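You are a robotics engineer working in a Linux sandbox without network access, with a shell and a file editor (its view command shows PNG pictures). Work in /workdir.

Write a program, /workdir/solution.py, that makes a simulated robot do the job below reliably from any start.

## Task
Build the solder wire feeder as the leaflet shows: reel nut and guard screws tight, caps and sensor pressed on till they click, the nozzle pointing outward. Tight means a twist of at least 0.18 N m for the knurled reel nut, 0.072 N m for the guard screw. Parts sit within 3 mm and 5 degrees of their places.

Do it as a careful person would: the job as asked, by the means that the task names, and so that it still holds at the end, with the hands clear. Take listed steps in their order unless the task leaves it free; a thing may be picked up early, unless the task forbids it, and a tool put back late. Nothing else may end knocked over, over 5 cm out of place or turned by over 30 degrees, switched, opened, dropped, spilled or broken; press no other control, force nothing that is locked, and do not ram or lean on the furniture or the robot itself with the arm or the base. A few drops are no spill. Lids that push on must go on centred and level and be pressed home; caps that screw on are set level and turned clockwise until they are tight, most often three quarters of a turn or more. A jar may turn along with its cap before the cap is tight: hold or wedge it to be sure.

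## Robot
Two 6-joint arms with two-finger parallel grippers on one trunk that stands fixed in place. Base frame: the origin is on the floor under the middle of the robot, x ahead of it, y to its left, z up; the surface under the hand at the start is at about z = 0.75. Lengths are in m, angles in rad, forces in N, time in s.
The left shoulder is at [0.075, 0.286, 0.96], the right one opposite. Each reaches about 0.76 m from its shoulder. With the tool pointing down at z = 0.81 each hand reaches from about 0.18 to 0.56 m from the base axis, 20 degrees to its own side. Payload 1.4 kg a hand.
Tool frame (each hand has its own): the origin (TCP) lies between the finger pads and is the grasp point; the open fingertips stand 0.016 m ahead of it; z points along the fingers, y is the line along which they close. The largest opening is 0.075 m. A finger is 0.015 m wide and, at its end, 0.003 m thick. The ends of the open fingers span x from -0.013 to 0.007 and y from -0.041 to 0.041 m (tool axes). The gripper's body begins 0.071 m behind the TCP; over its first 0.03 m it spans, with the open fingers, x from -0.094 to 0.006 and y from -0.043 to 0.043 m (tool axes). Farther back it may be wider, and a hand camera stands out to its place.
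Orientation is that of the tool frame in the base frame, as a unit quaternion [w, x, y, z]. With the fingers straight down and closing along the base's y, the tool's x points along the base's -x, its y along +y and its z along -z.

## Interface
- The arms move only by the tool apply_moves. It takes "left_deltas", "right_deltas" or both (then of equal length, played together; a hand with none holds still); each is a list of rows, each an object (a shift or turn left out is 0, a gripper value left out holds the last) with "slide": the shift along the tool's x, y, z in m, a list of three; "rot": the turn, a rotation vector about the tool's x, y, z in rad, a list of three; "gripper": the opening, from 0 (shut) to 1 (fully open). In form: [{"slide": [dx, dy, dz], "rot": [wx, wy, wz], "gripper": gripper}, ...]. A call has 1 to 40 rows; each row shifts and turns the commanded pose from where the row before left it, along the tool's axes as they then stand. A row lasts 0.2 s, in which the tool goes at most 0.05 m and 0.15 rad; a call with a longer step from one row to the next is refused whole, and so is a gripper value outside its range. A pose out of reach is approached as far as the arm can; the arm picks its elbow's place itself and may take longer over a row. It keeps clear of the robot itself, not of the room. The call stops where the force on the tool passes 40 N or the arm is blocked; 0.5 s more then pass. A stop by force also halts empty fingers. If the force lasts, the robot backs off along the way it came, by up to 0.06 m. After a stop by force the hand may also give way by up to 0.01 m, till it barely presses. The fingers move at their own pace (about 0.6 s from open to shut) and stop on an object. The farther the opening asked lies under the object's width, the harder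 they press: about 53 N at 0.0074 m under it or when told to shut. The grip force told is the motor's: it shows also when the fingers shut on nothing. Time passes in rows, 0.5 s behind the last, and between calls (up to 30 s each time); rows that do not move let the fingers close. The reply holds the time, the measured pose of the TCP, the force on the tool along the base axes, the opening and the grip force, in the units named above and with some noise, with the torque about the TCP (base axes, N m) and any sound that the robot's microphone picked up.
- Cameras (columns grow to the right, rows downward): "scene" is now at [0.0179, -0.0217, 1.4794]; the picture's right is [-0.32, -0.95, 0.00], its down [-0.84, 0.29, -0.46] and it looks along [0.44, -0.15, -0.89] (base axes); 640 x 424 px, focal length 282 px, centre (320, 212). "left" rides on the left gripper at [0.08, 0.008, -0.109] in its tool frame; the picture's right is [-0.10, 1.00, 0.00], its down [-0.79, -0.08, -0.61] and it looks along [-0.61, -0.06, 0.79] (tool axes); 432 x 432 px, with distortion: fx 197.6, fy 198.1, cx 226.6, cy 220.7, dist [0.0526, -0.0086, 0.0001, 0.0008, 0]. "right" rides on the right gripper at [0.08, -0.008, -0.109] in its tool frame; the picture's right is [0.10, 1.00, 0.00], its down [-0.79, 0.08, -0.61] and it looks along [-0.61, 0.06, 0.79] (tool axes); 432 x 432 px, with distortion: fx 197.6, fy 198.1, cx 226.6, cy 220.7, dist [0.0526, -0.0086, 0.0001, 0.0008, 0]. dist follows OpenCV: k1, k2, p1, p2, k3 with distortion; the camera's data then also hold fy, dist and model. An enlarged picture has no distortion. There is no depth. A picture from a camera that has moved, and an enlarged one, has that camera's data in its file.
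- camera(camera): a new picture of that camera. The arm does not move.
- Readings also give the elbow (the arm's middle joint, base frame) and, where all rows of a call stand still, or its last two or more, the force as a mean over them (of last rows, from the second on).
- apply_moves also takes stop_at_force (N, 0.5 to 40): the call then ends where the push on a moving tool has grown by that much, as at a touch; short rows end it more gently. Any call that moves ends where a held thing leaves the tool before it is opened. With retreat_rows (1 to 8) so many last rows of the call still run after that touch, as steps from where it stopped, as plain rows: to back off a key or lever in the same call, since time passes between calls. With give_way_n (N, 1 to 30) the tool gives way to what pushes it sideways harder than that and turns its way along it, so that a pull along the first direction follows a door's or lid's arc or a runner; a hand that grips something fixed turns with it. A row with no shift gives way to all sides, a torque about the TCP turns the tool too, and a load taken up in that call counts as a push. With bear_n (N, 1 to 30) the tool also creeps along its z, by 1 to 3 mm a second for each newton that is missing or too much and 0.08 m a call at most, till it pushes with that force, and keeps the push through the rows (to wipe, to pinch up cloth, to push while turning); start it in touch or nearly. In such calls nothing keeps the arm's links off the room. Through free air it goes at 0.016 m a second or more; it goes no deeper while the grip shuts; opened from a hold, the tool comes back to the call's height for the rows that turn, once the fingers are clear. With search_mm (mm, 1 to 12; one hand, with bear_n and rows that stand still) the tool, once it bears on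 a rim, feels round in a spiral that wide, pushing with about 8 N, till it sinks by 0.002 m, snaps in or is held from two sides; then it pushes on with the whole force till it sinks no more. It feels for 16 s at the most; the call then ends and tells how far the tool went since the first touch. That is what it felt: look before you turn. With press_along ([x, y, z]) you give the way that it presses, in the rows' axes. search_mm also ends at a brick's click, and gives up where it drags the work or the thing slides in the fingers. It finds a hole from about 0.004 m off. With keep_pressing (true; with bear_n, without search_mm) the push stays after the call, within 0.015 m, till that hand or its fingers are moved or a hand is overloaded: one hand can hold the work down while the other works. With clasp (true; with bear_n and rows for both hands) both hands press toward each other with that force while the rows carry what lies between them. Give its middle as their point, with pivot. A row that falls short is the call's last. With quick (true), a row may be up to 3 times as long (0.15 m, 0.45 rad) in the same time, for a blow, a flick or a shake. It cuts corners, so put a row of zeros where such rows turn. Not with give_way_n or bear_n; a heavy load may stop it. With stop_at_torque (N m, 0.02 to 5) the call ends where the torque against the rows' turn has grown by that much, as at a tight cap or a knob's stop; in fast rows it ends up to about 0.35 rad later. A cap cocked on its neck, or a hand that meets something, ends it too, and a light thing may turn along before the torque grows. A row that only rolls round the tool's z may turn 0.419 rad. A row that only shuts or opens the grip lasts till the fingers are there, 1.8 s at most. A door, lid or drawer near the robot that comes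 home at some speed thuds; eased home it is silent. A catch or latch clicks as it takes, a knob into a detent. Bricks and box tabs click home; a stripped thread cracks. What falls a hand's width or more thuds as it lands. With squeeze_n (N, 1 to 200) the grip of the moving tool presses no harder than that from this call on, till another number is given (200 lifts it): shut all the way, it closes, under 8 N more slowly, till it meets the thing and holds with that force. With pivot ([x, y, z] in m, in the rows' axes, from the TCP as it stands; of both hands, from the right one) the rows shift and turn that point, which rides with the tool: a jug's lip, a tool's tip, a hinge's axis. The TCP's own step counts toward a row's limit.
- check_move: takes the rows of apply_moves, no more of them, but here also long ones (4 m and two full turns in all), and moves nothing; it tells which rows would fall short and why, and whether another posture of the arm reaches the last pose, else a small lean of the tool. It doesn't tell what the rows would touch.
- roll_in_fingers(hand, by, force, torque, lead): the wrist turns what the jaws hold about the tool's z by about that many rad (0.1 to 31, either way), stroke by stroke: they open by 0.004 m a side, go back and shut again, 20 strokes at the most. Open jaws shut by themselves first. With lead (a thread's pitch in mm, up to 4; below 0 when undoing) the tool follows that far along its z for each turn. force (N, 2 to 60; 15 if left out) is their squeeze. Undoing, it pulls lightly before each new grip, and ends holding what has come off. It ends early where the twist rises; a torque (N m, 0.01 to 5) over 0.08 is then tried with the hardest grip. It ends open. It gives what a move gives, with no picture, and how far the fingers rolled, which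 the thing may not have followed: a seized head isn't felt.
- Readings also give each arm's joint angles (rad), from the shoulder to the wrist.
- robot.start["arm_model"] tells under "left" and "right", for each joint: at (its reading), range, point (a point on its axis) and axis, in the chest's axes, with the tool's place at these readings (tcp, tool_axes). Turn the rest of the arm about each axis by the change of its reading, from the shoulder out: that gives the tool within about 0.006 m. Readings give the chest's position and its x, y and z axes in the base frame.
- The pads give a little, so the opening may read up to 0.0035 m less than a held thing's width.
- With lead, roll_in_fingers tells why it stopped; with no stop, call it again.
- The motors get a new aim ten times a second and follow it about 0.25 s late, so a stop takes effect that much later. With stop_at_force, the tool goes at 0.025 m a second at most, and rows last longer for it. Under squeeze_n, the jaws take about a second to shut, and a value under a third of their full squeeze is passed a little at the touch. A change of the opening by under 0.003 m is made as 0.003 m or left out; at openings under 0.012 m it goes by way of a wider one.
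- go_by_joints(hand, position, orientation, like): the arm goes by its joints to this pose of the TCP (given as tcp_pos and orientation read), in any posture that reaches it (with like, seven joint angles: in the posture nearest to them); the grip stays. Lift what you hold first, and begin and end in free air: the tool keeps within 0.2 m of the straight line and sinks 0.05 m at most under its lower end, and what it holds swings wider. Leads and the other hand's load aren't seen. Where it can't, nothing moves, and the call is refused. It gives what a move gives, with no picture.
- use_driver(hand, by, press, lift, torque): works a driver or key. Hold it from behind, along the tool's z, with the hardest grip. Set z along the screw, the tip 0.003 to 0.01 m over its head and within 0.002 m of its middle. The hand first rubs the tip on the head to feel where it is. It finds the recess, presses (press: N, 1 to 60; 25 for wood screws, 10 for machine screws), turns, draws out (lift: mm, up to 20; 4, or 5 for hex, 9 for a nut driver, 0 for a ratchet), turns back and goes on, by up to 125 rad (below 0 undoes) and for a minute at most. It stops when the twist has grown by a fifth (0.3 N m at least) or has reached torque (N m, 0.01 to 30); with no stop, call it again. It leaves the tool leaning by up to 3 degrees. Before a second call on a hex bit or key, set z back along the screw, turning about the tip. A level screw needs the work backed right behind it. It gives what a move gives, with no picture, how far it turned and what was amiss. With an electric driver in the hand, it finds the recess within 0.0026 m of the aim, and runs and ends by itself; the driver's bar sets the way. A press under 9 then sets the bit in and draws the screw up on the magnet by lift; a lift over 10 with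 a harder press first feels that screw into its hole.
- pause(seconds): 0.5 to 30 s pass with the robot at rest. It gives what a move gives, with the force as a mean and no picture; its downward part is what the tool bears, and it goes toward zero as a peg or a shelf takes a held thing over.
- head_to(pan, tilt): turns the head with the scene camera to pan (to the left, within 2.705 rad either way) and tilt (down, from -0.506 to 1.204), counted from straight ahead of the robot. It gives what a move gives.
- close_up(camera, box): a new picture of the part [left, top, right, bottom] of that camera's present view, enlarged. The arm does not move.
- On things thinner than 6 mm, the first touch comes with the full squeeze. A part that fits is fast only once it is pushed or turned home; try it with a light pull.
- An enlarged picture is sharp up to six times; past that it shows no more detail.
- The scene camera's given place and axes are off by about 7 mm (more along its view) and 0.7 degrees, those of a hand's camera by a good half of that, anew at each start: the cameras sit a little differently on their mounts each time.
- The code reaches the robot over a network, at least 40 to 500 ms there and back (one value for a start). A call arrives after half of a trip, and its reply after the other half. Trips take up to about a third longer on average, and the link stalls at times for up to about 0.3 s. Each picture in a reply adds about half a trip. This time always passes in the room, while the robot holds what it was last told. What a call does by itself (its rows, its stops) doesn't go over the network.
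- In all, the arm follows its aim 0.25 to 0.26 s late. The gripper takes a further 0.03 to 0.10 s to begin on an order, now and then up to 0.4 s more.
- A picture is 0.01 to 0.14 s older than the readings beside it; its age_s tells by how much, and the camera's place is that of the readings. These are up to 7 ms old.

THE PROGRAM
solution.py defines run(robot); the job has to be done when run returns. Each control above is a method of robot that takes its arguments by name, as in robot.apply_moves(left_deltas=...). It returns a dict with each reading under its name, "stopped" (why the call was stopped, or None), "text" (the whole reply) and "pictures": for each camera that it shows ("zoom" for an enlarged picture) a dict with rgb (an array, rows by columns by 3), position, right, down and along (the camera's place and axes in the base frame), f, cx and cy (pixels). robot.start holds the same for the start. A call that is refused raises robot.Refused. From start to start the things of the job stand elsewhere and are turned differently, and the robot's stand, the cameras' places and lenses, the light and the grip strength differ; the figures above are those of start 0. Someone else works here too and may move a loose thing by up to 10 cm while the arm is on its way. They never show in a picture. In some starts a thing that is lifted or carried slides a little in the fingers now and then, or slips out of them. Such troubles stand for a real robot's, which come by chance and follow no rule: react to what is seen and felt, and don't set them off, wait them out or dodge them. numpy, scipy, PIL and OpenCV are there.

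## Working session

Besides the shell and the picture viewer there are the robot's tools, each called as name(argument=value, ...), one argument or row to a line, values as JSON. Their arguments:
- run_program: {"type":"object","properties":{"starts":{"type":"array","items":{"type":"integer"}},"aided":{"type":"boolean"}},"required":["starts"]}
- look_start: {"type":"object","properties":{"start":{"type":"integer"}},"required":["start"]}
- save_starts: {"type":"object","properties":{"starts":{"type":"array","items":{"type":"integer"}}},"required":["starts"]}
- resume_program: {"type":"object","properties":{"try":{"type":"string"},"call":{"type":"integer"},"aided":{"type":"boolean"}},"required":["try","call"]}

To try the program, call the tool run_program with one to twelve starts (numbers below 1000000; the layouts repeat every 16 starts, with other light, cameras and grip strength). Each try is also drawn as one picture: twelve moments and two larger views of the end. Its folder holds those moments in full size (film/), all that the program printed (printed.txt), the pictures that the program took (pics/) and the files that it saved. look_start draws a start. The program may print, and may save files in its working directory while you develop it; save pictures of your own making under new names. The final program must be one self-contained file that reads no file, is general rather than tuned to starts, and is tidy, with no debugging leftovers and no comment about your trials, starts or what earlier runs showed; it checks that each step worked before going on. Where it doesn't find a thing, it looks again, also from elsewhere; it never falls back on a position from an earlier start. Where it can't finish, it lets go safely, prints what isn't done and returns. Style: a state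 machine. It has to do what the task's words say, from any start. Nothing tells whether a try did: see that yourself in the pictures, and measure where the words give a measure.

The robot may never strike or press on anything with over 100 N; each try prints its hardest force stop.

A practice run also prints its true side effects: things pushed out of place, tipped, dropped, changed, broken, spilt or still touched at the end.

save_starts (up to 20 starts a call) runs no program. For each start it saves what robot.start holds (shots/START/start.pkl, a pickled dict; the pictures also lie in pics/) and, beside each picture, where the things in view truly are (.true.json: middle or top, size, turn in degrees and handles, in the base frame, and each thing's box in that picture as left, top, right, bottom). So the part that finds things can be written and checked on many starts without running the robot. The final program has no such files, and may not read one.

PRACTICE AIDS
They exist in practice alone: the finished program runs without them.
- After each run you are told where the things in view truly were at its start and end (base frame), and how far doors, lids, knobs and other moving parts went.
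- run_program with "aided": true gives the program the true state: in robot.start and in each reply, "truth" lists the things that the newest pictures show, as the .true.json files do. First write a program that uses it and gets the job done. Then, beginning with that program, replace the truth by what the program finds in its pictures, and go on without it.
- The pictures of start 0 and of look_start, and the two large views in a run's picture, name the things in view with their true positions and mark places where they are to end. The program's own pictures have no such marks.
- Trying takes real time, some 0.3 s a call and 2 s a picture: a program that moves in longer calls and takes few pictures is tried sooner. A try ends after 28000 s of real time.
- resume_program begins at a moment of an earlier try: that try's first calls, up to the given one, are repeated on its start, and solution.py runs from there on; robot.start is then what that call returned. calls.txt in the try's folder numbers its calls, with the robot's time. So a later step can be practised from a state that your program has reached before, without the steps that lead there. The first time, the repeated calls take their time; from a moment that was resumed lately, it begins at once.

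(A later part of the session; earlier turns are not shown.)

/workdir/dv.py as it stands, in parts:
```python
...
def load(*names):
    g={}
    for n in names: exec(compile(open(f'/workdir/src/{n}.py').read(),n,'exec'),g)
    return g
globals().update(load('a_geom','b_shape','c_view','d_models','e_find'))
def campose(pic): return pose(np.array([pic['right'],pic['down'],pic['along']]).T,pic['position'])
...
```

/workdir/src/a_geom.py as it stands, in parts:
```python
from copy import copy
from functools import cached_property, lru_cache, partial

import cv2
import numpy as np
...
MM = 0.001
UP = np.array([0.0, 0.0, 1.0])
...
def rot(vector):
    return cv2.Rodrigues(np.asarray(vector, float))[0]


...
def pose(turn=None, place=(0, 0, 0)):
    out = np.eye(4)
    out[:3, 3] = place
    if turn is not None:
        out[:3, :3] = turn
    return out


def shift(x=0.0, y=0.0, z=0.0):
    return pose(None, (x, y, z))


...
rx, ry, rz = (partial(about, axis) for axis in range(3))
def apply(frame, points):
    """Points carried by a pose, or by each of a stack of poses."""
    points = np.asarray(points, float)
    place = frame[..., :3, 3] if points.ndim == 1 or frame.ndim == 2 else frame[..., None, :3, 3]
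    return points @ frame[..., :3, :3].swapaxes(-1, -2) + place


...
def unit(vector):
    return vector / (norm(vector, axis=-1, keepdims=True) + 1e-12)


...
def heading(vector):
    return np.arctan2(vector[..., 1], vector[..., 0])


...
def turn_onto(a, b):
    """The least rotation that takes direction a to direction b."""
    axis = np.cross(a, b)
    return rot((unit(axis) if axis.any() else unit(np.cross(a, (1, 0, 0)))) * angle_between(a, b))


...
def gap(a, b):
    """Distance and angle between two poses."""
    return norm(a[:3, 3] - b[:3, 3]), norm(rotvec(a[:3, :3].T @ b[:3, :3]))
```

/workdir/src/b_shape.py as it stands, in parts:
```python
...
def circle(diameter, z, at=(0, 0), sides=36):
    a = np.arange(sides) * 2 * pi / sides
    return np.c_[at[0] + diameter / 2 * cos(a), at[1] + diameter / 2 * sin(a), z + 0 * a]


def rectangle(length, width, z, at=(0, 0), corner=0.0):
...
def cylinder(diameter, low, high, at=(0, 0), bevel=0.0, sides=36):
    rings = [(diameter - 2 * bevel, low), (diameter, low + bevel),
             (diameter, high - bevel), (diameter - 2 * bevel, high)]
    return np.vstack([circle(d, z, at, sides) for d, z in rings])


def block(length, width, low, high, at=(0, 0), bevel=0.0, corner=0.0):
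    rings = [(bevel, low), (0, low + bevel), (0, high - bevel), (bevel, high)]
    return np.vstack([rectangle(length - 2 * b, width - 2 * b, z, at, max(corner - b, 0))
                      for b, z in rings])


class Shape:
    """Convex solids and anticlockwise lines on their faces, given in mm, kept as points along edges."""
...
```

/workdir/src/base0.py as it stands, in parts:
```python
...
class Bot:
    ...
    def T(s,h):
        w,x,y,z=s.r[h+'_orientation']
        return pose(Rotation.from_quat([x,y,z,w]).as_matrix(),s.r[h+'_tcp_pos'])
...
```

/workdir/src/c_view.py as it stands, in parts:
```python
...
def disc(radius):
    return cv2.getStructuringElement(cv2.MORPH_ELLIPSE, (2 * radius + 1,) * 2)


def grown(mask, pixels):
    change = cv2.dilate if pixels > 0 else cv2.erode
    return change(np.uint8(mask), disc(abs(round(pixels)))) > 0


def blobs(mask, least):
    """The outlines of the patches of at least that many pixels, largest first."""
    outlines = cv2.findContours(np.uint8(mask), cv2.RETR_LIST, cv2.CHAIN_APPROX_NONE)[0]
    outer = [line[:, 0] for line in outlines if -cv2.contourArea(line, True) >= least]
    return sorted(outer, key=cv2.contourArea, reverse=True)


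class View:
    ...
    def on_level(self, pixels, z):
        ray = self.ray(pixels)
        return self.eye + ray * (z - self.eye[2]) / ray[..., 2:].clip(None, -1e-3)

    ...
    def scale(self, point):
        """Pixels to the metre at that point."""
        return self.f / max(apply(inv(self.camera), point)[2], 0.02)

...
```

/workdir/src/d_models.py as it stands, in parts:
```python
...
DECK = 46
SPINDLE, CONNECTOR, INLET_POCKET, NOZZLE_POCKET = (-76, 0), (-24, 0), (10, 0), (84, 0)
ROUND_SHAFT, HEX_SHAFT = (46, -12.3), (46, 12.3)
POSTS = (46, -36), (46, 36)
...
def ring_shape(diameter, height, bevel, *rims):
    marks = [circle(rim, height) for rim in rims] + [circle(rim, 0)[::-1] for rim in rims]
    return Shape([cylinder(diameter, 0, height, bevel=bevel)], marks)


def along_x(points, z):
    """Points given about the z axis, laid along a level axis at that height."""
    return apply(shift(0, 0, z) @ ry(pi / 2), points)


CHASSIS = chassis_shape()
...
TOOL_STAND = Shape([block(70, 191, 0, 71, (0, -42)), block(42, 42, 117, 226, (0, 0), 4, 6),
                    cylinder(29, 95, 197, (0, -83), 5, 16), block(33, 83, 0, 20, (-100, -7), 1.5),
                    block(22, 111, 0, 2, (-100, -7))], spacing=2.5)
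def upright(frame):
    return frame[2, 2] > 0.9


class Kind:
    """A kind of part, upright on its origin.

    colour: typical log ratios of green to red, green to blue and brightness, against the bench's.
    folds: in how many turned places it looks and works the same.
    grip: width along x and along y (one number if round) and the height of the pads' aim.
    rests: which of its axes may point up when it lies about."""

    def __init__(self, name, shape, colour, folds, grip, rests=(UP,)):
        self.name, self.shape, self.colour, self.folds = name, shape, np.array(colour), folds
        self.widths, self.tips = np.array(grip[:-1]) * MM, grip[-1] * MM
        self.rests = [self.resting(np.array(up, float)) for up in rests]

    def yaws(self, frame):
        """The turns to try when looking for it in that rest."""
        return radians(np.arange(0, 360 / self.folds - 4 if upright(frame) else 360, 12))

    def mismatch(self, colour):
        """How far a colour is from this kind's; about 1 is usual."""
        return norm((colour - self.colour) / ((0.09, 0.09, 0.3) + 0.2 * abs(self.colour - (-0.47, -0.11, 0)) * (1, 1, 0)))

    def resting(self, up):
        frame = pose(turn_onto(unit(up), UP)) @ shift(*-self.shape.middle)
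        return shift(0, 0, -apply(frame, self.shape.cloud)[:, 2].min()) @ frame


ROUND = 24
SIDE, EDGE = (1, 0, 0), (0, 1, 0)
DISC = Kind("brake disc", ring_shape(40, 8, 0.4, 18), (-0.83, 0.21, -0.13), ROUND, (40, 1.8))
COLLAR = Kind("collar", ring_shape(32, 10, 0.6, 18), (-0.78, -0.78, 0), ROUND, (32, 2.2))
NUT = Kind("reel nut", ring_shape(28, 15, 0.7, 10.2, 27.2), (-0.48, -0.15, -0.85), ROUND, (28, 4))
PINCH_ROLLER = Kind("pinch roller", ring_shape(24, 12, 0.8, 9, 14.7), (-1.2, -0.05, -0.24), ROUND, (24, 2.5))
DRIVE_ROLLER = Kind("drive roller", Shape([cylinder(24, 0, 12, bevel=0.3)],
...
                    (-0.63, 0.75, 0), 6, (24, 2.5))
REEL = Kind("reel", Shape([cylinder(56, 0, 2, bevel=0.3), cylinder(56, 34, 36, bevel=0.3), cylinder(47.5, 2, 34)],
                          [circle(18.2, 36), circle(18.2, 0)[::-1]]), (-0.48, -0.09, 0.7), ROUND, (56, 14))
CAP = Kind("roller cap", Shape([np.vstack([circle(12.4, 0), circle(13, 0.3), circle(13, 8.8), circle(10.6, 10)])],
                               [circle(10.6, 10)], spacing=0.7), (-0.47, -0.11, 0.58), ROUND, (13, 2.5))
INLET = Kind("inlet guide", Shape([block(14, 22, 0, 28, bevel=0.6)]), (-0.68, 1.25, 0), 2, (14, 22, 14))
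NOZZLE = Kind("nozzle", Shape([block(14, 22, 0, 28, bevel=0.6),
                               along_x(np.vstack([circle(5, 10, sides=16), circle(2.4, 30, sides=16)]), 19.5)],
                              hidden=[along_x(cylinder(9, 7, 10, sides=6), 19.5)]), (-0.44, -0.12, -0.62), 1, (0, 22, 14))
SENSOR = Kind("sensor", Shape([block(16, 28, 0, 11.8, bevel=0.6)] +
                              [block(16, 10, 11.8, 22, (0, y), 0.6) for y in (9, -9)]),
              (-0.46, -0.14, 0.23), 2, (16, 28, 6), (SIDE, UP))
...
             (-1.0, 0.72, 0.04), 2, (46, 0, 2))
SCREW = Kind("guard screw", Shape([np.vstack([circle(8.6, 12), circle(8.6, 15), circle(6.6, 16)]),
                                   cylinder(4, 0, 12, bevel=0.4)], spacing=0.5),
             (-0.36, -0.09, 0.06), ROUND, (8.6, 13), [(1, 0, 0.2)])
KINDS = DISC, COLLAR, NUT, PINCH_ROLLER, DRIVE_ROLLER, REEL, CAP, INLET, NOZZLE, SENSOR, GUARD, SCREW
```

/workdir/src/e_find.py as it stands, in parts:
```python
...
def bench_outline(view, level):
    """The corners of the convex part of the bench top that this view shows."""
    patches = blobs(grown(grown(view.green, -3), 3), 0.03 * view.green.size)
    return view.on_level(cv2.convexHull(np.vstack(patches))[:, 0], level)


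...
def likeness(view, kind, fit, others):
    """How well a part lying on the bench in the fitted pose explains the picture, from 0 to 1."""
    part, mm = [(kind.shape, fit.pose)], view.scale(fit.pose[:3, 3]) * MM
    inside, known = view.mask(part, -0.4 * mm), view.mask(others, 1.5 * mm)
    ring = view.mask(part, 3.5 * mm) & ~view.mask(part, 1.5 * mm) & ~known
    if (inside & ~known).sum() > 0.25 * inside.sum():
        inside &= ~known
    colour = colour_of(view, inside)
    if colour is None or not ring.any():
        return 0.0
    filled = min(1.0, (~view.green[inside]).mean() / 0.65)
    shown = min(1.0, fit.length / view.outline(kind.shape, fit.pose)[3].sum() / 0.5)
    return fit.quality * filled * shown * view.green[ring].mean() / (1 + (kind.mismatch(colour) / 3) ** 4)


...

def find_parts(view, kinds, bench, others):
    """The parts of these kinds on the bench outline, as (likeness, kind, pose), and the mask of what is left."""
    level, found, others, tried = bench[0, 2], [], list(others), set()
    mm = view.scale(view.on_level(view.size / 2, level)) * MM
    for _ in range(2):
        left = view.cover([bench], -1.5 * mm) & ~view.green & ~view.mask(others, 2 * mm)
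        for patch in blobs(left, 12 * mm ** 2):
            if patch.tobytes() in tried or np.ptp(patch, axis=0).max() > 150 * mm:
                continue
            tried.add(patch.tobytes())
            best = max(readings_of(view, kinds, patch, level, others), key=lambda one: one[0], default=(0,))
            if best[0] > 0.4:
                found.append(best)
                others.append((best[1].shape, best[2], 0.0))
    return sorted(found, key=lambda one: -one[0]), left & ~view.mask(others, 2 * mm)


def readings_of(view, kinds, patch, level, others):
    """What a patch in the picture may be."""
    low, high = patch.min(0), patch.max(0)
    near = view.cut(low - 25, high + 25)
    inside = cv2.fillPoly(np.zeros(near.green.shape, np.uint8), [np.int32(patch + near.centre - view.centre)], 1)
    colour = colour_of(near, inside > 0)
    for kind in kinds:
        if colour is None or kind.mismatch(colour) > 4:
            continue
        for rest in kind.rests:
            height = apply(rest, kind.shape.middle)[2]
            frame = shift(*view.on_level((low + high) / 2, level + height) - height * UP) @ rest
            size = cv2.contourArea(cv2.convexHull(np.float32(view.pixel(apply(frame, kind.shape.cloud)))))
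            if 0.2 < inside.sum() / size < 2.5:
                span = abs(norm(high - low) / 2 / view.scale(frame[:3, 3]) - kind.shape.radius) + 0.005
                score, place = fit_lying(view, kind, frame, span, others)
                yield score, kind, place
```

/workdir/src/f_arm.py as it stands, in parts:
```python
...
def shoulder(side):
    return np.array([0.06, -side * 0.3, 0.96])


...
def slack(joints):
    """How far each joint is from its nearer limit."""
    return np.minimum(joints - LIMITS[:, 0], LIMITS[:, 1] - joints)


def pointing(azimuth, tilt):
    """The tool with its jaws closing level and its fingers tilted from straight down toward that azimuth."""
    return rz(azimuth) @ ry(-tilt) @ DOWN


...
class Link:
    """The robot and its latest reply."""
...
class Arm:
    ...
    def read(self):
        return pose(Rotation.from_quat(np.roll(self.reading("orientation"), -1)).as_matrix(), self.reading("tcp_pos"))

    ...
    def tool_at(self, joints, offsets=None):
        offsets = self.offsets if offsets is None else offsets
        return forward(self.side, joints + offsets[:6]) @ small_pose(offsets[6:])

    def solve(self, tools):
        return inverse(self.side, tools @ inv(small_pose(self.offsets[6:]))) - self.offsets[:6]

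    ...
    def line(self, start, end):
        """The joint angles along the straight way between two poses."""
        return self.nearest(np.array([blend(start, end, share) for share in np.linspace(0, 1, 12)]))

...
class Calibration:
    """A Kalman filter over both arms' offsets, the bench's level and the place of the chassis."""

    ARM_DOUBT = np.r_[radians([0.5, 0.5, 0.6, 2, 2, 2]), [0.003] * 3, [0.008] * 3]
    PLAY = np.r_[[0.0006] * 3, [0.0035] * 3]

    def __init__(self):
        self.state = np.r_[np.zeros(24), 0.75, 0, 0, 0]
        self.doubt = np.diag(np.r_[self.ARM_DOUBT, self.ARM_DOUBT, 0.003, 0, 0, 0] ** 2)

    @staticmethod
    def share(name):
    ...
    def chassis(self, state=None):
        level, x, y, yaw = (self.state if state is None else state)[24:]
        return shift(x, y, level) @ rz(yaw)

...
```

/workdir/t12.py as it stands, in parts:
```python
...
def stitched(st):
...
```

```bash
cd /workdir && sed -i 's/radians(\[0.5, 0.5, 0.6, 2, 2, 2\])/radians([1.2, 0.7, 0.7, 2, 2, 2])/' src/f_arm.py
cat > src/g_room.py <<'E'
# ---------------------------------------------------------------- keeping clear

def finger_points():
    """Points on the two faces of the finger on the +y side, with the jaws shut."""
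    points = []
    for z in (16, 13, 9, 4, -1, -6, -11, -17, -23, -29, -35, -41, -48, -56):
        back = np.interp(z, (-56, -40, -11, 4, 16), (-64, -51, -28, -16.5, -3.3))
        thick = np.interp(z, (-56, -40, -11, 16), (38, 20, 8, 3))
        points += [(x, y, z) for x in np.linspace(back, 7.4, int((7.4 - back) / 6.5) + 2) for y in (0, thick)]
    return np.array(points) * MM


def box_points(low, high):
    """Points on the faces of a box."""
    grid = np.stack(np.meshgrid(*(np.linspace(a, b, int((b - a) / 17) + 2) for a, b in zip(low, high))), -1)
    points = grid.reshape(-1, 3)
    return points[((points == low) | (points == high)).any(1)] * MM


FINGER = finger_points()
BODY = np.vstack([box_points((-90, -40, -105), (4, 40, -71)), box_points((-90, -40, -52), (-60, 40, -52)),
                  box_points((-72, -28, -240), (-16, 28, -120)), box_points((76, -20, -135), (102, 20, -109)),
                  box_points((10, -10, -135), (70, 10, -135))])
LINE_OF_SIGHT = np.linspace((10, 0, -12), (70, 0, -110), 14) * MM
TRUNK = Shape([block(300, 560, 0, 700, (-90, 0))] + [cylinder(100, 0, 700, (60, y), sides=12) for y in (300, -300)],
              spacing=200)


def fingers(opening):
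    return np.vstack([(FINGER + (0, opening / 2, 0)) * (1, side, 1) for side in (1, -1)])


def slabs_of(things):
    """Each solid of each thing as its outline from above and the height of its top."""
    solids = [apply(frame, solid) for shape, frame, *_ in things for solid in shape.corners]
    return [(cv2.convexHull(np.float32(solid[:, :2]))[:, 0], solid[:, 2].max()) for solid in solids]


def slabs_of_clutter(view, mask, level):
    """Unknown patches in a picture, taken for heaps with steep sides."""
    mm = view.scale(view.on_level(view.size / 2, level)) * MM
    mask = grown(grown(mask, -3 * mm), 3 * mm)
    inside = cv2.distanceTransform(np.uint8(mask), cv2.DIST_L2, 3) / mm
    depths = 0, 5, 10, 20, 35, 55, 80, 110, 140
    return [(view.on_level(line[::3], level)[:, :2], level + 2.2 * upper * MM)
            for depth, upper in zip(depths, depths[1:]) for line in blobs(inside > depth, 20)]


class Relief:
    """How high things stand, on grids that widen them by 1, 3, 6, 12 and 24 mm."""

    CORNER, EXTENT = np.array([-0.1, -0.85]), np.array([1.1, 1.6])
    CELLS = {1: MM, 3: MM, 6: 2 * MM, 12: 4 * MM, 24: 8 * MM}

    def __init__(self, level, slabs):
        self.level, self.layers = level, {}
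        for margin, cell in self.CELLS.items():
            heights = np.full(np.int32(self.EXTENT / cell), level + (margin > 6) * 4 * MM, np.float32)
            for outline, top in sorted(slabs, key=lambda slab: slab[1]):
                cv2.fillPoly(heights, [np.int32((outline - self.CORNER) / cell)[:, ::-1]], float(top + margin * MM / 2))
            self.layers[margin] = cv2.dilate(heights, disc(round(margin * MM / cell)))

    def height(self, points, margin):
        layer = self.layers[margin]
        i, j = (((points[..., k] - self.CORNER[k]) / self.CELLS[margin]).astype(np.int32).clip(0, layer.shape[k] - 1)
                for k in (0, 1))
        return layer[i, j]

    def hit(self, points, margin):
        """For each cloud of points, whether one of them is within that margin of something."""
        return (self.height(points, margin) > points[..., 2]).any(-1)

    def crowding(self, tools, opening):
        """What it costs to have the gripper at each pose: nothing in the open, endless in a collision."""
        cost = np.zeros(len(tools))
        for points, tolls in ((BODY, {12: np.inf, 24: 0.3}), (fingers(opening), {1: np.inf, 3: 1.0, 6: 0.3}),
                              (LINE_OF_SIGHT, {1: 1.0})):
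            for chosen in np.array_split(np.flatnonzero(cost < np.inf), len(tools) // 1000 + 1):
                cloud = apply(np.float32(tools[chosen]), points)
                for margin, toll in tolls.items():
                    cost[chosen] += np.where(self.hit(cloud, margin), toll, 0)
        return cost

    def cost(self, arm, tools, opening, rise):
        """What it costs that arm to come down to each pose from that much above it."""
        flat = tools.reshape(-1, 4, 4)
        cost = np.maximum(strain(arm, flat), strain(arm, shift(z=rise) @ flat))
        reached = cost < np.inf
        cost[reached] += self.crowding(flat[reached], opening)
        return cost.reshape(tools.shape[:-2])

    def route(self, arm, goal, opening, load=np.zeros((0, 3))):
        """Legs of joint angles to the goal's: up, across and down, no higher than needed."""
        start, best = arm.joints, (np.inf, None)
        ends, hand = arm.tool_at(np.array([start, goal])), np.vstack([fingers(opening), load])
        for height in self.level + np.array([0, 0.06, 0.085, 0.11, 0.135, 0.16, 0.2, 0.25, 0.3]):
            up, down = (arm.line(end, shift(z=max(height - end[2, 3], 0)) @ end) for end in ends)
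            up[0], down[0] = start, goal
            legs, hits = [up, np.linspace(up[-1], down[-1], 40), down[::-1]], 0
            for leg, margins in zip(legs, ((1, 6), (12, 24), (1, 6))):
                tools = arm.tool_at(leg)
                hits += sum(self.hit(apply(tools, points), margin).sum() + 20 * self.hit(apply(tools, points), 1).sum()
                            for points, margin in zip((hand, BODY), margins))
            best = min(best, (hits, [leg for leg in legs if np.ptp(leg, axis=0).max() > 0.015] or legs[1:2]),
                       key=lambda one: one[0])
            if not hits:
                break
        return best[1]


def strain(arm, tools):
    """What it costs an arm to hold each pose: more near the joints' limits, endless beyond."""
    room = slack(arm.solve(tools))
    return np.where(room.min(-1) > 0.03, np.exp(-room.clip(0) / (0.1, 0.1, 0.2, 0.06, 0.3, 0.15)).sum(-1), np.inf)


E
cat > src/h_plan.py <<'E'
# ---------------------------------------------------------------- planning the moves of a part

TILTS = radians([-30, -20, -10, 0, 10, 20, 28, 35, 40, 44])
FINGER_GAP = 4.5 * MM
PICK_RISE = 0.035
STAGING_COST = 2.5


class Grips:
    """The ways to hold a kind of part in one rest: tool poses in the part's frame and the widths held."""

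    def __init__(self, kind, up):
        self.kind, self.up, self.rest = kind, up, kind.resting(up)
        centre = apply(self.rest, kind.handle)
        tips = kind.tips if upright(self.rest) else max(centre[2] - 5 * MM, 1.2 * MM)
        tools, widths = [], []
        for axis, width in kind.closings(up):
            for azimuth in heading(self.rest[:3, :3] @ axis) + np.array([pi / 2, -pi / 2]):
                for tilt in TILTS:
                    turn = pointing(azimuth, tilt)
                    tool = shift(*centre) @ turn @ shift(-np.clip(1.5 + 6.5 * tilt, -3, 6.3) * MM, 0, -15 * MM)
                    tools.append(shift(z=tips - apply(tool, FINGER)[:, 2].min()) @ tool)
                    widths.append(width)
        self.poses, self.widths = inv(self.rest) @ np.array(tools).reshape(-1, 4, 4), np.array(widths)

    def set_down(self, up):
        """Which grips can stand the part in that rest, and the part's poses as they let go, leaning if need be."""
        rest, chosen, leaning = self.kind.resting(up), [], []
        for index, tool in enumerate(rest @ self.poses):
            tilt = np.arctan2(-tool[2, 0], -tool[2, 2])
            lean = tilt - np.clip(tilt, TILTS[0], TILTS[-1])
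            frame = pose(rot(lean * tool[:3, 1])) @ rest
            if abs(tool[2, 1]) < 0.05 and abs(lean) < 0.6 * self.kind.steadiness(up, tool[:3, 1]) + 1e-3:
                chosen.append(index)
                leaning.append(shift(z=-apply(frame, self.kind.shape.cloud)[:, 2].min()) @ frame)
        return np.array(chosen, int), np.array(leaning).reshape(-1, 4, 4)


class Move:
    """One carry: the arm, its grip, and where the part goes; rest is how it will lie if that is on the bench."""

    def __init__(self, cost, arm=None, grip=None, width=0.0, goal=None, rest=None):
        self.cost, self.arm, self.grip, self.width, self.goal, self.rest = cost, arm, grip, width, goal, rest


class Planner:
    """Finds the next carry that brings a part to one of its goals, by way of spots on the bench where needed."""

    def __init__(self, arms, relief, kind, goals, rise, spots):
        self.arms, self.relief, self.kind, self.goals, self.rise, self.spots = arms, relief, kind, goals, rise, spots

    def costs(self, arm, frames, poses, widths, rise):
        """Per frame of the part and per grip."""
        tools = frames @ poses
        cost = np.full(tools.shape[:2], np.inf)
        for width in np.unique(widths):
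            same = widths == width
            cost[:, same] = self.relief.cost(arm, tools[:, same], width + 2 * FINGER_GAP, rise)
        return cost + 0.25 * np.arccos(-tools[..., 2, 2].clip(-1, 1))

    def mounting(self, arm, grips):
        """Per grip, the best move that ends at a goal."""
        if not len(self.goals):
            return [Move(np.inf)] * len(grips.poses)
        cost = self.costs(arm, self.goals[:, None], grips.poses, grips.widths, self.rise)
        tilts = np.arccos(-(self.goals[0] @ grips.poses)[:, 2, 2].clip(-1, 1))
        cost += self.kind.tilt_cost * tilts ** 2
        return [Move(column.min(), arm, grip, width, self.goals[column.argmin()])
                for column, grip, width in zip(cost.T, grips.poses, grips.widths)]

    def places(self, up):
        same_all_round = self.kind.folds == ROUND and abs(up[2]) > 0.9
        yaws = rz(radians(np.arange(0, 1 if same_all_round else 60 if self.kind.folds == 6 else 360, 20)))
        return np.array([shift(*spot) @ yaw for spot in self.spots for yaw in yaws])

    def plan(self, frame, barred=(), must_stage=False):
        """The first move of the cheapest way from that pose; barred are (arm, grip) that have failed."""
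        ups = self.kind.rests_from(frame[2, :3])
        grips = [Grips(self.kind, up) for up in ups]
        onward = {(arm, 0): self.mounting(arm, grips[0]) for arm in self.arms}
        here = {arm: self.costs(arm, frame[None, None], grips[0].poses, grips[0].widths, PICK_RISE)[0]
                for arm in self.arms}
        for arm, grip in barred:
            here[arm] += [1.5 * (gap(grip, other)[1] < 0.3) for other in grips[0].poses]

        def best():
            cost, move = min(((cost + move.cost, move) for arm in self.arms
                              for cost, move in zip(here[arm], onward[arm, 0])),
                             key=lambda one: one[0], default=(np.inf, Move(np.inf)))
            return Move(cost, move.arm, move.grip, move.width, move.goal, move.rest)

        if best().cost > STAGING_COST + 1 and len(self.spots) or must_stage:
            onward.update({(arm, k): self.mounting(arm, grips[k]) for arm in self.arms for k in range(1, len(ups))})
            self.add_staging(grips, onward, must_stage)
        return best()

    def add_staging(self, grips, onward, must_stage):
        """Improve the moves onward from each grip by those that set the part down and take it anew."""
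        places = [self.places(one.up) for one in grips]
        take = {(arm, k): self.costs(arm, (places[k] @ one.rest)[:, None], one.poses, one.widths, PICK_RISE)
                for arm in self.arms for k, one in enumerate(grips)}
        puts = []
        for (k, one), (j, other) in product(enumerate(grips), repeat=2):
            chosen, leaning = one.set_down(other.up)
            if len(chosen) and (j == k or other.up[2] > one.up[2] + 0.5):
                lean = np.arccos((leaning[:, 2, :3] @ other.up).clip(-1, 1))
                for arm in self.arms:
                    cost = take[arm, k] if j == k else self.costs(arm, places[j][:, None] @ leaning, one.poses[chosen],
                                                                  one.widths[chosen], PICK_RISE)
                    puts.append((arm, k, j, chosen, leaning, cost + STAGING_COST + 2 * lean))
        for turn in range(3):
            worth = [np.min([(take[arm, k] + [move.cost for move in onward[arm, k]]).min(1, initial=np.inf)
                             for arm in self.arms], axis=0) for k in range(len(grips))]
            if must_stage:
                worth = [np.minimum(value, 20) for value in worth]
                onward.update({(arm, 0): [Move(np.inf)] * len(grips[0].poses) for arm in self.arms})
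            for arm, k, j, chosen, leaning, cost in puts:
                for index, frame, column in zip(chosen, leaning, cost.T + worth[j]):
                    if column.min() < onward[arm, k][index].cost:
                        place = places[j][column.argmin()]
                        onward[arm, k][index] = Move(column.min(), arm, grips[k].poses[index], grips[k].widths[index],
                                                     place @ frame, place @ grips[j].rest)
            if must_stage:
                break


def free_spots(relief, bench, radius, count=12):
    """Places on the bench with room for a part, spread over where the hands work best."""
    x, y = np.meshgrid(np.arange(0.22, 0.53, 0.01), np.arange(-0.56, 0.5, 0.01))
    spots = np.c_[x.ravel(), y.ravel(), 0 * x.ravel() + relief.level]
    taken = relief.layers[6] > relief.level + MM
    room = cv2.distanceTransform(np.uint8(~taken), cv2.DIST_L2, 5) * relief.CELLS[6]
    room = room[tuple(np.int32((spots[:, :2] - relief.CORNER) / relief.CELLS[6]).T)] - radius
    inland = np.array([cv2.pointPolygonTest(np.float32(bench[:, :2]), spot[:2], True) for spot in spots]) - radius
    worth = room.clip(None, 0.05) + inland.clip(None, 0.06) / 2 - norm((spots[:, :2] - (0.3, 0)) * (0.3, 0.1), axis=1)
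    worth[(room < 0.008) | (inland < 0.02)] = -np.inf
    chosen = []
    while len(chosen) < count and worth.max() > -np.inf:
        chosen.append(spots[worth.argmax()])
        worth[norm(spots - chosen[-1], axis=1) < 0.07] = -np.inf
    return chosen


E
python - <<'E'
s=open('/workdir/src/d_models.py').read()
i=s.index('class Kind:'); j=s.index('ROUND = 24')
s=s[:i]+'''ROUND = 24
X, Y = np.eye(3)[:2]


class Kind:
    """A kind of part, upright on its origin.

    colour: typical log ratios of green to red, green to blue and brightness, against the bench's.
    folds: in how many turned places it looks and works the same.
    widths: what the fingers hold, along x and along y (one number if round, 0 where they can't).
    tips: how far above its foot the fingertips go. handle: the height of the middle of what they hold.
    rests: which of its axes may point up when it lies about, the usual one first.
    tilt_cost: how much it matters that the hand is upright when it is fitted."""

    def __init__(self, name, shape, colour, folds, widths, tips, rests=(UP,), handle=None, tilt_cost=2.0):
        self.name, self.shape, self.colour, self.folds = name, shape, np.array(colour), folds
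        self.widths, self.tips, self.tilt_cost = np.array(widths) * MM, tips * MM, tilt_cost
        self.handle = UP * (shape.middle[2] if handle is None else handle * MM)
        self.ups = [unit(np.array(up, float)) for up in rests]
        self.rests = [self.resting(up) for up in self.ups]

    def yaws(self, frame):
        """The turns to try when looking for it in that rest."""
        return radians(np.arange(0, 360 / self.folds - 4 if upright(frame) else 360, 6 if self.shape.radius > 0.05 else 12))

    def mismatch(self, colour):
        """How far a colour is from this kind's; about 1 is usual."""
        spread = (0.09, 0.09, 0.3) + 0.2 * abs(self.colour - (-0.47, -0.11, 0)) * (1, 1, 0)
        return norm((colour - self.colour) / spread)

    def resting(self, up):
        """Its pose when it lies with that axis up and its handle over the origin."""
        frame = pose(turn_onto(up, UP)) @ shift(*-self.handle)
        return shift(0, 0, -apply(frame, self.shape.cloud)[:, 2].min()) @ frame

    def closings(self, up):
        """The level lines along which the fingers can close on it in that rest, and its widths there."""
        if len(self.widths) > 1:
            return [(axis, width) for axis, width in zip((X, Y), self.widths) if width and abs(axis @ up) < 0.2]
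        axes = apply(rz(radians(np.arange(0, 180, 15))), X) if abs(up[2]) > 0.9 else [unit(np.cross(up, UP))]
        return [(axis, self.widths[0]) for axis in axes]

    def steadiness(self, up, axis):
        """How far it can lean about a level axis in that rest and still fall back."""
        rest = self.resting(up)
        cloud = apply(rest, self.shape.cloud)
        foot = cloud[cloud[:, 2] < MM] @ np.cross(axis, UP)
        return np.arctan2(np.ptp(foot) / 2, apply(rest, self.handle)[2])

    def rests_from(self, up):
        """The known rest nearest to that one, and those that it may be turned into on the way to upright."""
        now = max(self.ups, key=lambda other: other @ up)
        return [now] + [other for other in self.ups if other[2] > now[2] + 0.5]


'''+s[j:]
i=s.index('ROUND = 24\nSIDE, EDGE')
s=s[:i]+'''DISC = Kind("brake disc", ring_shape(40, 8, 0.4, 18), (-0.83, 0.21, -0.13), ROUND, [40], 1.8)
COLLAR = Kind("collar", ring_shape(32, 10, 0.6, 18), (-0.78, -0.78, 0), ROUND, [32], 2.2)
NUT = Kind("reel nut", ring_shape(28, 15, 0.7, 10.2, 27.2), (-0.48, -0.15, -0.85), ROUND, [28], 4)
PINCH_ROLLER = Kind("pinch roller", ring_shape(24, 12, 0.8, 9, 14.7), (-1.2, -0.05, -0.24), ROUND, [24], 2.5)
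DRIVE_ROLLER = Kind("drive roller", Shape([cylinder(24, 0, 12, bevel=0.3)],
                                          [circle(11.8, 12, sides=6), circle(23.35, 12), circle(11.8, 0, sides=6)[::-1]]),
                    (-0.63, 0.75, 0), 6, [24], 2.5)
REEL = Kind("reel", Shape([cylinder(56, 0, 2, bevel=0.3), cylinder(56, 34, 36, bevel=0.3), cylinder(47.5, 2, 34)],
                          [circle(18.2, 36), circle(18.2, 0)[::-1]]), (-0.48, -0.09, 0.7), ROUND, [56], 14)
CAP = Kind("roller cap", Shape([np.vstack([circle(12.4, 0), circle(13, 0.3), circle(13, 8.8), circle(10.6, 10)])],
                               [circle(10.6, 10)], spacing=0.7), (-0.47, -0.11, 0.58), ROUND, [13], 2.5)
INLET = Kind("inlet guide", Shape([block(14, 22, 0, 28, bevel=0.6)]), (-0.68, 1.25, 0), 2, [14, 22], 14)
NOZZLE = Kind("nozzle", Shape([block(14, 22, 0, 28, bevel=0.6),
                               along_x(np.vstack([circle(5, 10, sides=16), circle(2.4, 30, sides=16)]), 19.5)],
                              hidden=[along_x(cylinder(9, 7, 10, sides=6), 19.5)]),
              (-0.44, -0.12, -0.62), 1, [0, 22], 14)
SENSOR = Kind("sensor", Shape([block(16, 28, 0, 11.8, bevel=0.6)] +
                              [block(16, 10, 11.8, 22, (0, y), 0.6) for y in (9, -9)]),
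              (-0.46, -0.14, 0.23), 2, [16, 28], 6, (X, UP))
GUARD = Kind("guard", Shape([block(46, 92, 0, 8, bevel=0.3, corner=4.7)],
                            [rectangle(28, 44.4, 8)] + [circle(5.4, 8, (0, y)) for y in (36, -36)]),
             (-1.0, 0.72, 0.04), 2, [46, 0], 2)
SCREW = Kind("guard screw", Shape([np.vstack([circle(8.6, 12), circle(8.6, 15), circle(6.6, 16)]),
                                   cylinder(4, 0, 12, bevel=0.4)], spacing=0.5),
             (-0.36, -0.09, 0.06), ROUND, [8.6], 13, [(1, 0, 0.2)], handle=14, tilt_cost=0)
KINDS = DISC, COLLAR, NUT, PINCH_ROLLER, DRIVE_ROLLER, REEL, CAP, INLET, NOZZLE, SENSOR, GUARD, SCREW


class Step:
    """A part's place on the chassis. Its foot meets the chassis at entry and ends at seat, in mm over the deck.

    A part with a pitch is let go at start and turned down from there to that torque; one that clicks is pressed."""

    def __init__(self, kind, at, entry, seat, clicks=False, start=None, pitch=0.0, torque=0.0):
        self.kind, self.at, self.clicks, self.pitch, self.torque = kind, at, clicks, pitch, torque
        self.entry, self.seat, self.start = entry * MM, seat * MM, (seat if start is None else start) * MM

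    def place(self, chassis, height):
        return chassis @ shift(*np.multiply((*self.at, DECK), MM)) @ shift(z=height)

    def goals(self, chassis):
        return self.place(chassis, self.start) @ rz(np.arange(self.kind.folds) * 2 * pi / self.kind.folds)


STEPS = [Step(PINCH_ROLLER, ROUND_SHAFT, 23.5, 4), Step(DRIVE_ROLLER, HEX_SHAFT, 23.5, 4),
         Step(CAP, ROUND_SHAFT, 23.5, 16.5, clicks=True), Step(CAP, HEX_SHAFT, 23.5, 16.5, clicks=True),
         Step(SENSOR, CONNECTOR, 8, 0, clicks=True), Step(INLET, INLET_POCKET, 0, -8), Step(NOZZLE, NOZZLE_POCKET, 0, -8),
         Step(GUARD, (46, 0), 32.5, 29.5),
         *(Step(SCREW, post, 37.5, 25.5, start=32.5, pitch=0.7, torque=0.12) for post in POSTS),
         Step(DISC, SPINDLE, 66, 2), Step(REEL, SPINDLE, 66, 10), Step(COLLAR, SPINDLE, 66, 46),
         Step(NUT, SPINDLE, 66, 56, start=62, pitch=1.25, torque=0.3)]


'''
open('/workdir/src/d_models.py','w').write(s)
s=open('/workdir/src/a_geom.py').read()
s=s.replace('lru_cache, partial\n','lru_cache, partial\nfrom itertools import product\n')
s=s.replace('''    points = np.asarray(points, float)
    place''','''    points = np.asarray(points, frame.dtype)
    place''')
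open('/workdir/src/a_geom.py','w').write(s)
s=open('/workdir/src/e_find.py').read()
s=s.replace('''fit.length / view.outline(kind.shape, fit.pose)[3].sum() / 0.5)''','''fit.length / (view.outline(kind.shape, fit.pose)[3].sum() + 1) / 0.5)''')
s=s.replace('''            if patch.tobytes() in tried or np.ptp(patch, axis=0).max() > 150 * mm:''','''            if patch.tobytes() in tried or np.ptp(patch, axis=0).max() > 150 * mm or not within_reach(
                    view.on_level(patch.mean(0), level)):''')
s=s.replace('''def find_parts(''','''def within_reach(point):
    return min(norm(point[:2] - shoulder(side)[:2]) for side in (1, -1)) < 0.72 and abs(point[1]) < 0.68


def find_parts(''')
s=s.replace('''            frame = shift(*view.on_level((low + high) / 2, level + height) - height * UP) @ rest''','''            frame = shift(*view.on_level((low + high) / 2, level + height) - apply(rest, kind.shape.middle)) @ rest''')
open('/workdir/src/e_find.py','w').write(s+'\n\n')
s=open('/workdir/dv.py').read()
s=s.replace("'e_find'))","'e_find','f_arm','g_room','h_plan'))")
open('/workdir/dv.py','w').write(s)
E
cat > t17.py <<'E'
from t12 import *
keep=pickle.load(open('tmp/keep.pkl','rb')); W={}
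for st in range(32,48):
    f,v=stitched(st); E,CT,ST=keep[st]; v.camera=E@v.camera; t0=time.time()
    bench=bench_outline(v,.75)
    found,left=find_parts(v,KINDS,bench,[(CHASSIS,CT,.001),(TOOL_STAND,ST,.001)])
    cnt={k.name:sum(f[1] is k for f in found) for k in KINDS}
    cl=slabs_of_clutter(v,left,.75)
    print(st,len(found),'%.1fs'%(time.time()-t0),[(k.name,round(s,2)) for s,k,T in found if s<.7],'COUNT',{n:c for n,c in cnt.items() if c!=(2 if n in('roller cap','guard screw') else 1)},len(cl))
    W[st]=dict(chassis=CT,stand=ST,parts=[(k.name,T) for s,k,T in found],clutter=cl,bench=bench)
pickle.dump(W,open('tmp/worlds.pkl','wb'))
E
export OMP_NUM_THREADS=1 OPENBLAS_NUM_THREADS=1; python t17.py
```

```text
32 14 11.3s [('pinch roller', np.float64(0.69)), ('guard screw', np.float64(0.63))] COUNT {} 14
33 14 7.8s [('collar', np.float64(0.69)), ('guard screw', np.float64(0.54))] COUNT {} 17
34 14 6.5s [] COUNT {} 24
35 14 7.1s [] COUNT {} 20
36 14 8.7s [] COUNT {} 23
37 14 12.3s [] COUNT {} 28
38 14 9.9s [] COUNT {} 18
39 14 12.9s [('pinch roller', np.float64(0.45))] COUNT {} 8
40 13 9.3s [] COUNT {'guard screw': 1} 10
41 14 8.8s [] COUNT {} 14
42 14 6.9s [] COUNT {} 23
43 13 10.6s [('guard screw', np.float64(0.67))] COUNT {'guard screw': 1} 18
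44 14 11.9s [] COUNT {} 18
45 14 8.1s [('roller cap', np.float64(0.7))] COUNT {} 14
46 14 7.8s [] COUNT {} 13
47 14 11.4s [] COUNT {} 13
```

```bash
cd /workdir && cat > t18.py <<'E'
from dv import *
import time,sys
W=pickle.load(open('tmp/worlds.pkl','rb')); K={k.name:k for k in KINDS}
class R: start=pickle.load(open('shots/15/start.pkl','rb'))
L=Link(R); arms=[Arm(L,h,np.zeros(12)) for h in SIDES]
def desc(arm,T): 
    q=arm.solve(T); return '%s t%d r%d'%(arm.name[0],round(degrees(np.arctan2(-T[2,0],-T[2,2]))),degrees(q[5]))
if __name__=='__main__':
  for st in map(int,sys.argv[1:]) if sys.argv[1:] else W:
    w=W[st]; C=w['chassis']; loose=[[K[n],T] for n,T in w['parts']]; fixed=[(CHASSIS,C),(TOOL_STAND,w['stand']),(TRUNK,np.eye(4))]; out=[]; t0=time.time()
    for step in STEPS:
        c=[p for p in loose if p[0] is step.kind]
        if not c: out.append(step.kind.name+' MISSING'); continue
        p=c[0]; txt=''
        for n in range(4):
            rel=Relief(.75,slabs_of(fixed+[(k.shape,T) for k,T in loose if T is not p[1]])+w['clutter'])
            m=Planner(arms,rel,step.kind,step.goals(C),step.entry-step.start+.012,free_spots(rel,w['bench'],step.kind.shape.radius)).plan(p[1])
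            if m.cost==np.inf: txt+=' NO PLAN'; break
            txt+=' [%.1f %s>%s]'%(m.cost,desc(m.arm,p[1]@m.grip),desc(m.arm,m.goal@m.grip)[2:])
            if m.rest is None: break
            p[1]=m.rest
        loose=[q for q in loose if q is not p]; fixed.append((step.kind.shape,step.place(C,step.seat)))
        if n or m.cost>3 or sys.argv[1:]: out.append(step.kind.name[-6:]+txt)
    print(st,'%.0fs'%(time.time()-t0),'; '.join(out))
E
export OMP_NUM_THREADS=1 OPENBLAS_NUM_THREADS=1; python t18.py 45 47; python t18.py
```

```text
45 3s roller [0.0 r t0 r-12>t0 r5]; roller [0.0 r t0 r-81>t0 r17]; er cap [0.2 r t10 r54>t10 r49]; er cap [0.2 r t10 r-6>t10 r18]; sensor [3.5 r t44 r-13>t-30 r-81] [0.0 r t0 r-9>t0 r27];  guide [0.0 r t0 r71>t0 r23]; nozzle [0.3 r t10 r3>t10 r-72]; guard [0.0 r t0 r51>t0 r18];  screw [0.9 r t40 r-49>t-39 r51];  screw [3.2 r t0 r-38>t0 r-53] [0.7 l t-10 r-7>t69 r9]; e disc [0.1 r t0 r-87>t0 r-20]; reel [0.1 r t0 r3>t0 r-20]; collar [0.6 r t10 r-56>t10 r-7]; el nut [0.3 r t0 r98>t0 r61]
47 3s roller [0.1 r t0 r-2>t0 r41]; roller [0.2 r t10 r27>t10 r27]; er cap [0.9 l t28 r-2>t28 r44]; er cap [1.1 r t20 r-4>t20 r27]; sensor [4.1 l t44 r-42>t-30 r-92] [0.2 r t10 r27>t10 r-51];  guide [0.5 l t20 r-50>t20 r40]; nozzle [0.4 r t0 r1>t0 r109]; guard [0.2 r t0 r-38>t0 r26];  screw NO PLAN;  screw [1.2 r t44 r34>t-35 r-109]; e disc [0.2 l t10 r-3>t10 r3]; reel [0.3 l t10 r-4>t10 r3]; collar [0.4 l t0 r46>t0 r87]; el nut [0.1 l t0 r0>t0 r87]
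32 3s sensor [6.2 l t20 r-27>t20 r66] [3.5 l t-30 r44>t44 r1] [0.0 r t0 r-63>t0 r-28]; guard NO PLAN
33 3s sensor [6.0 l t0 r59>t0 r-63] [3.5 l t-30 r-48>t44 r-8] [0.0 r t0 r-78>t0 r-61]; nozzle NO PLAN; guard NO PLAN; reel [3.7 l t44 r0>t44 r11] [0.6 r t20 r1>t20 r0]
34 3s sensor [6.0 r t0 r-18>t0 r-86] [3.5 l t-30 r12>t44 r22] [0.0 r t0 r-18>t0 r22]
35 2s roller NO PLAN; sensor [3.6 r t40 r2>t-30 r53] [0.0 r t0 r-6>t0 r-59]; nozzle [2.9 l t0 r-92>t0 r-46] [0.3 r t10 r-22>t10 r18]
36 2s sensor [3.5 l t-30 r-61>t44 r16] [0.0 r t0 r-16>t0 r14]; guard NO PLAN;  screw NO PLAN;  screw [3.7 r t10 r17>t10 r-9] [0.7 l t-10 r-59>t69 r11]
37 2s sensor [6.0 r t0 r-58>t0 r73] [3.5 l t44 r10>t-30 r70] [0.0 r t0 r10>t0 r0]
38 2s sensor [4.0 r t44 r-21>t-30 r42] [0.6 r t20 r65>t20 r61]; guard NO PLAN;  screw [3.3 r t10 r-23>t10 r24] [0.7 l t0 r60>t79 r0];  screw NO PLAN
39 2s sensor [4.2 l t-30 r101>t44 r12] [0.3 r t10 r58>t10 r61]; nozzle NO PLAN; guard NO PLAN
40 3s sensor [6.1 l t0 r33>t0 r-15] [3.6 l t44 r-16>t-30 r-34] [0.2 r t0 r69>t0 r-88]; nozzle [3.7 l t0 r37>t0 r83] [1.1 l t-10 r-78>t-10 r-106]; guard [3.3 r t20 r56>t20 r19] [0.6 l t20 r62>t20 r-19];  screw [4.2 r t10 r80>t10 r-51] [0.7 l t-10 r-7>t69 r5]; guard screw MISSING
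41 2s sensor [3.6 l t44 r0>t-30 r-77] [0.2 r t0 r-79>t0 r-66]; nozzle NO PLAN; guard NO PLAN
42 3s sensor [6.0 l t0 r-51>t0 r29] [3.4 l t-30 r20>t44 r-6] [0.0 r t0 r8>t0 r75]; nozzle [3.0 l t0 r-46>t0 r65] [0.5 r t20 r31>t20 r-6]
43 4s sensor [6.0 l t0 r13>t0 r-41] [3.4 l t-30 r-29>t44 r-3] [0.0 r t0 r3>t0 r-55]; nozzle [2.6 l t10 r5>t10 r-8] [0.0 r t0 r-62>t0 r16];  screw NO PLAN; guard screw MISSING
44 3s sensor [4.0 l t44 r-83>t-30 r-97] [0.0 r t0 r-64>t0 r-77]; nozzle [2.7 l t0 r70>t0 r-67] [0.2 r t10 r-12>t10 r8]
45 3s sensor [3.5 r t44 r-13>t-30 r-81] [0.0 r t0 r-9>t0 r27];  screw [3.2 r t0 r-38>t0 r-53] [0.7 l t-10 r-7>t69 r9]
46 3s sensor [4.0 l t44 r-49>t-30 r-69] [0.4 r t-10 r-77>t-10 r103]; nozzle [3.1 l t40 r-49>t40 r-7] [0.0 r t0 r-72>t0 r24];  screw NO PLAN;  screw [3.3 r t-10 r83>t-10 r-15] [0.7 l t0 r-64>t79 r0]; reel [3.7 l t28 r-12>t28 r18] [1.0 r t28 r7>t28 r4]
47 3s sensor [4.1 l t44 r-42>t-30 r-92] [0.2 r t10 r27>t10 r-51];  screw NO PLAN
```

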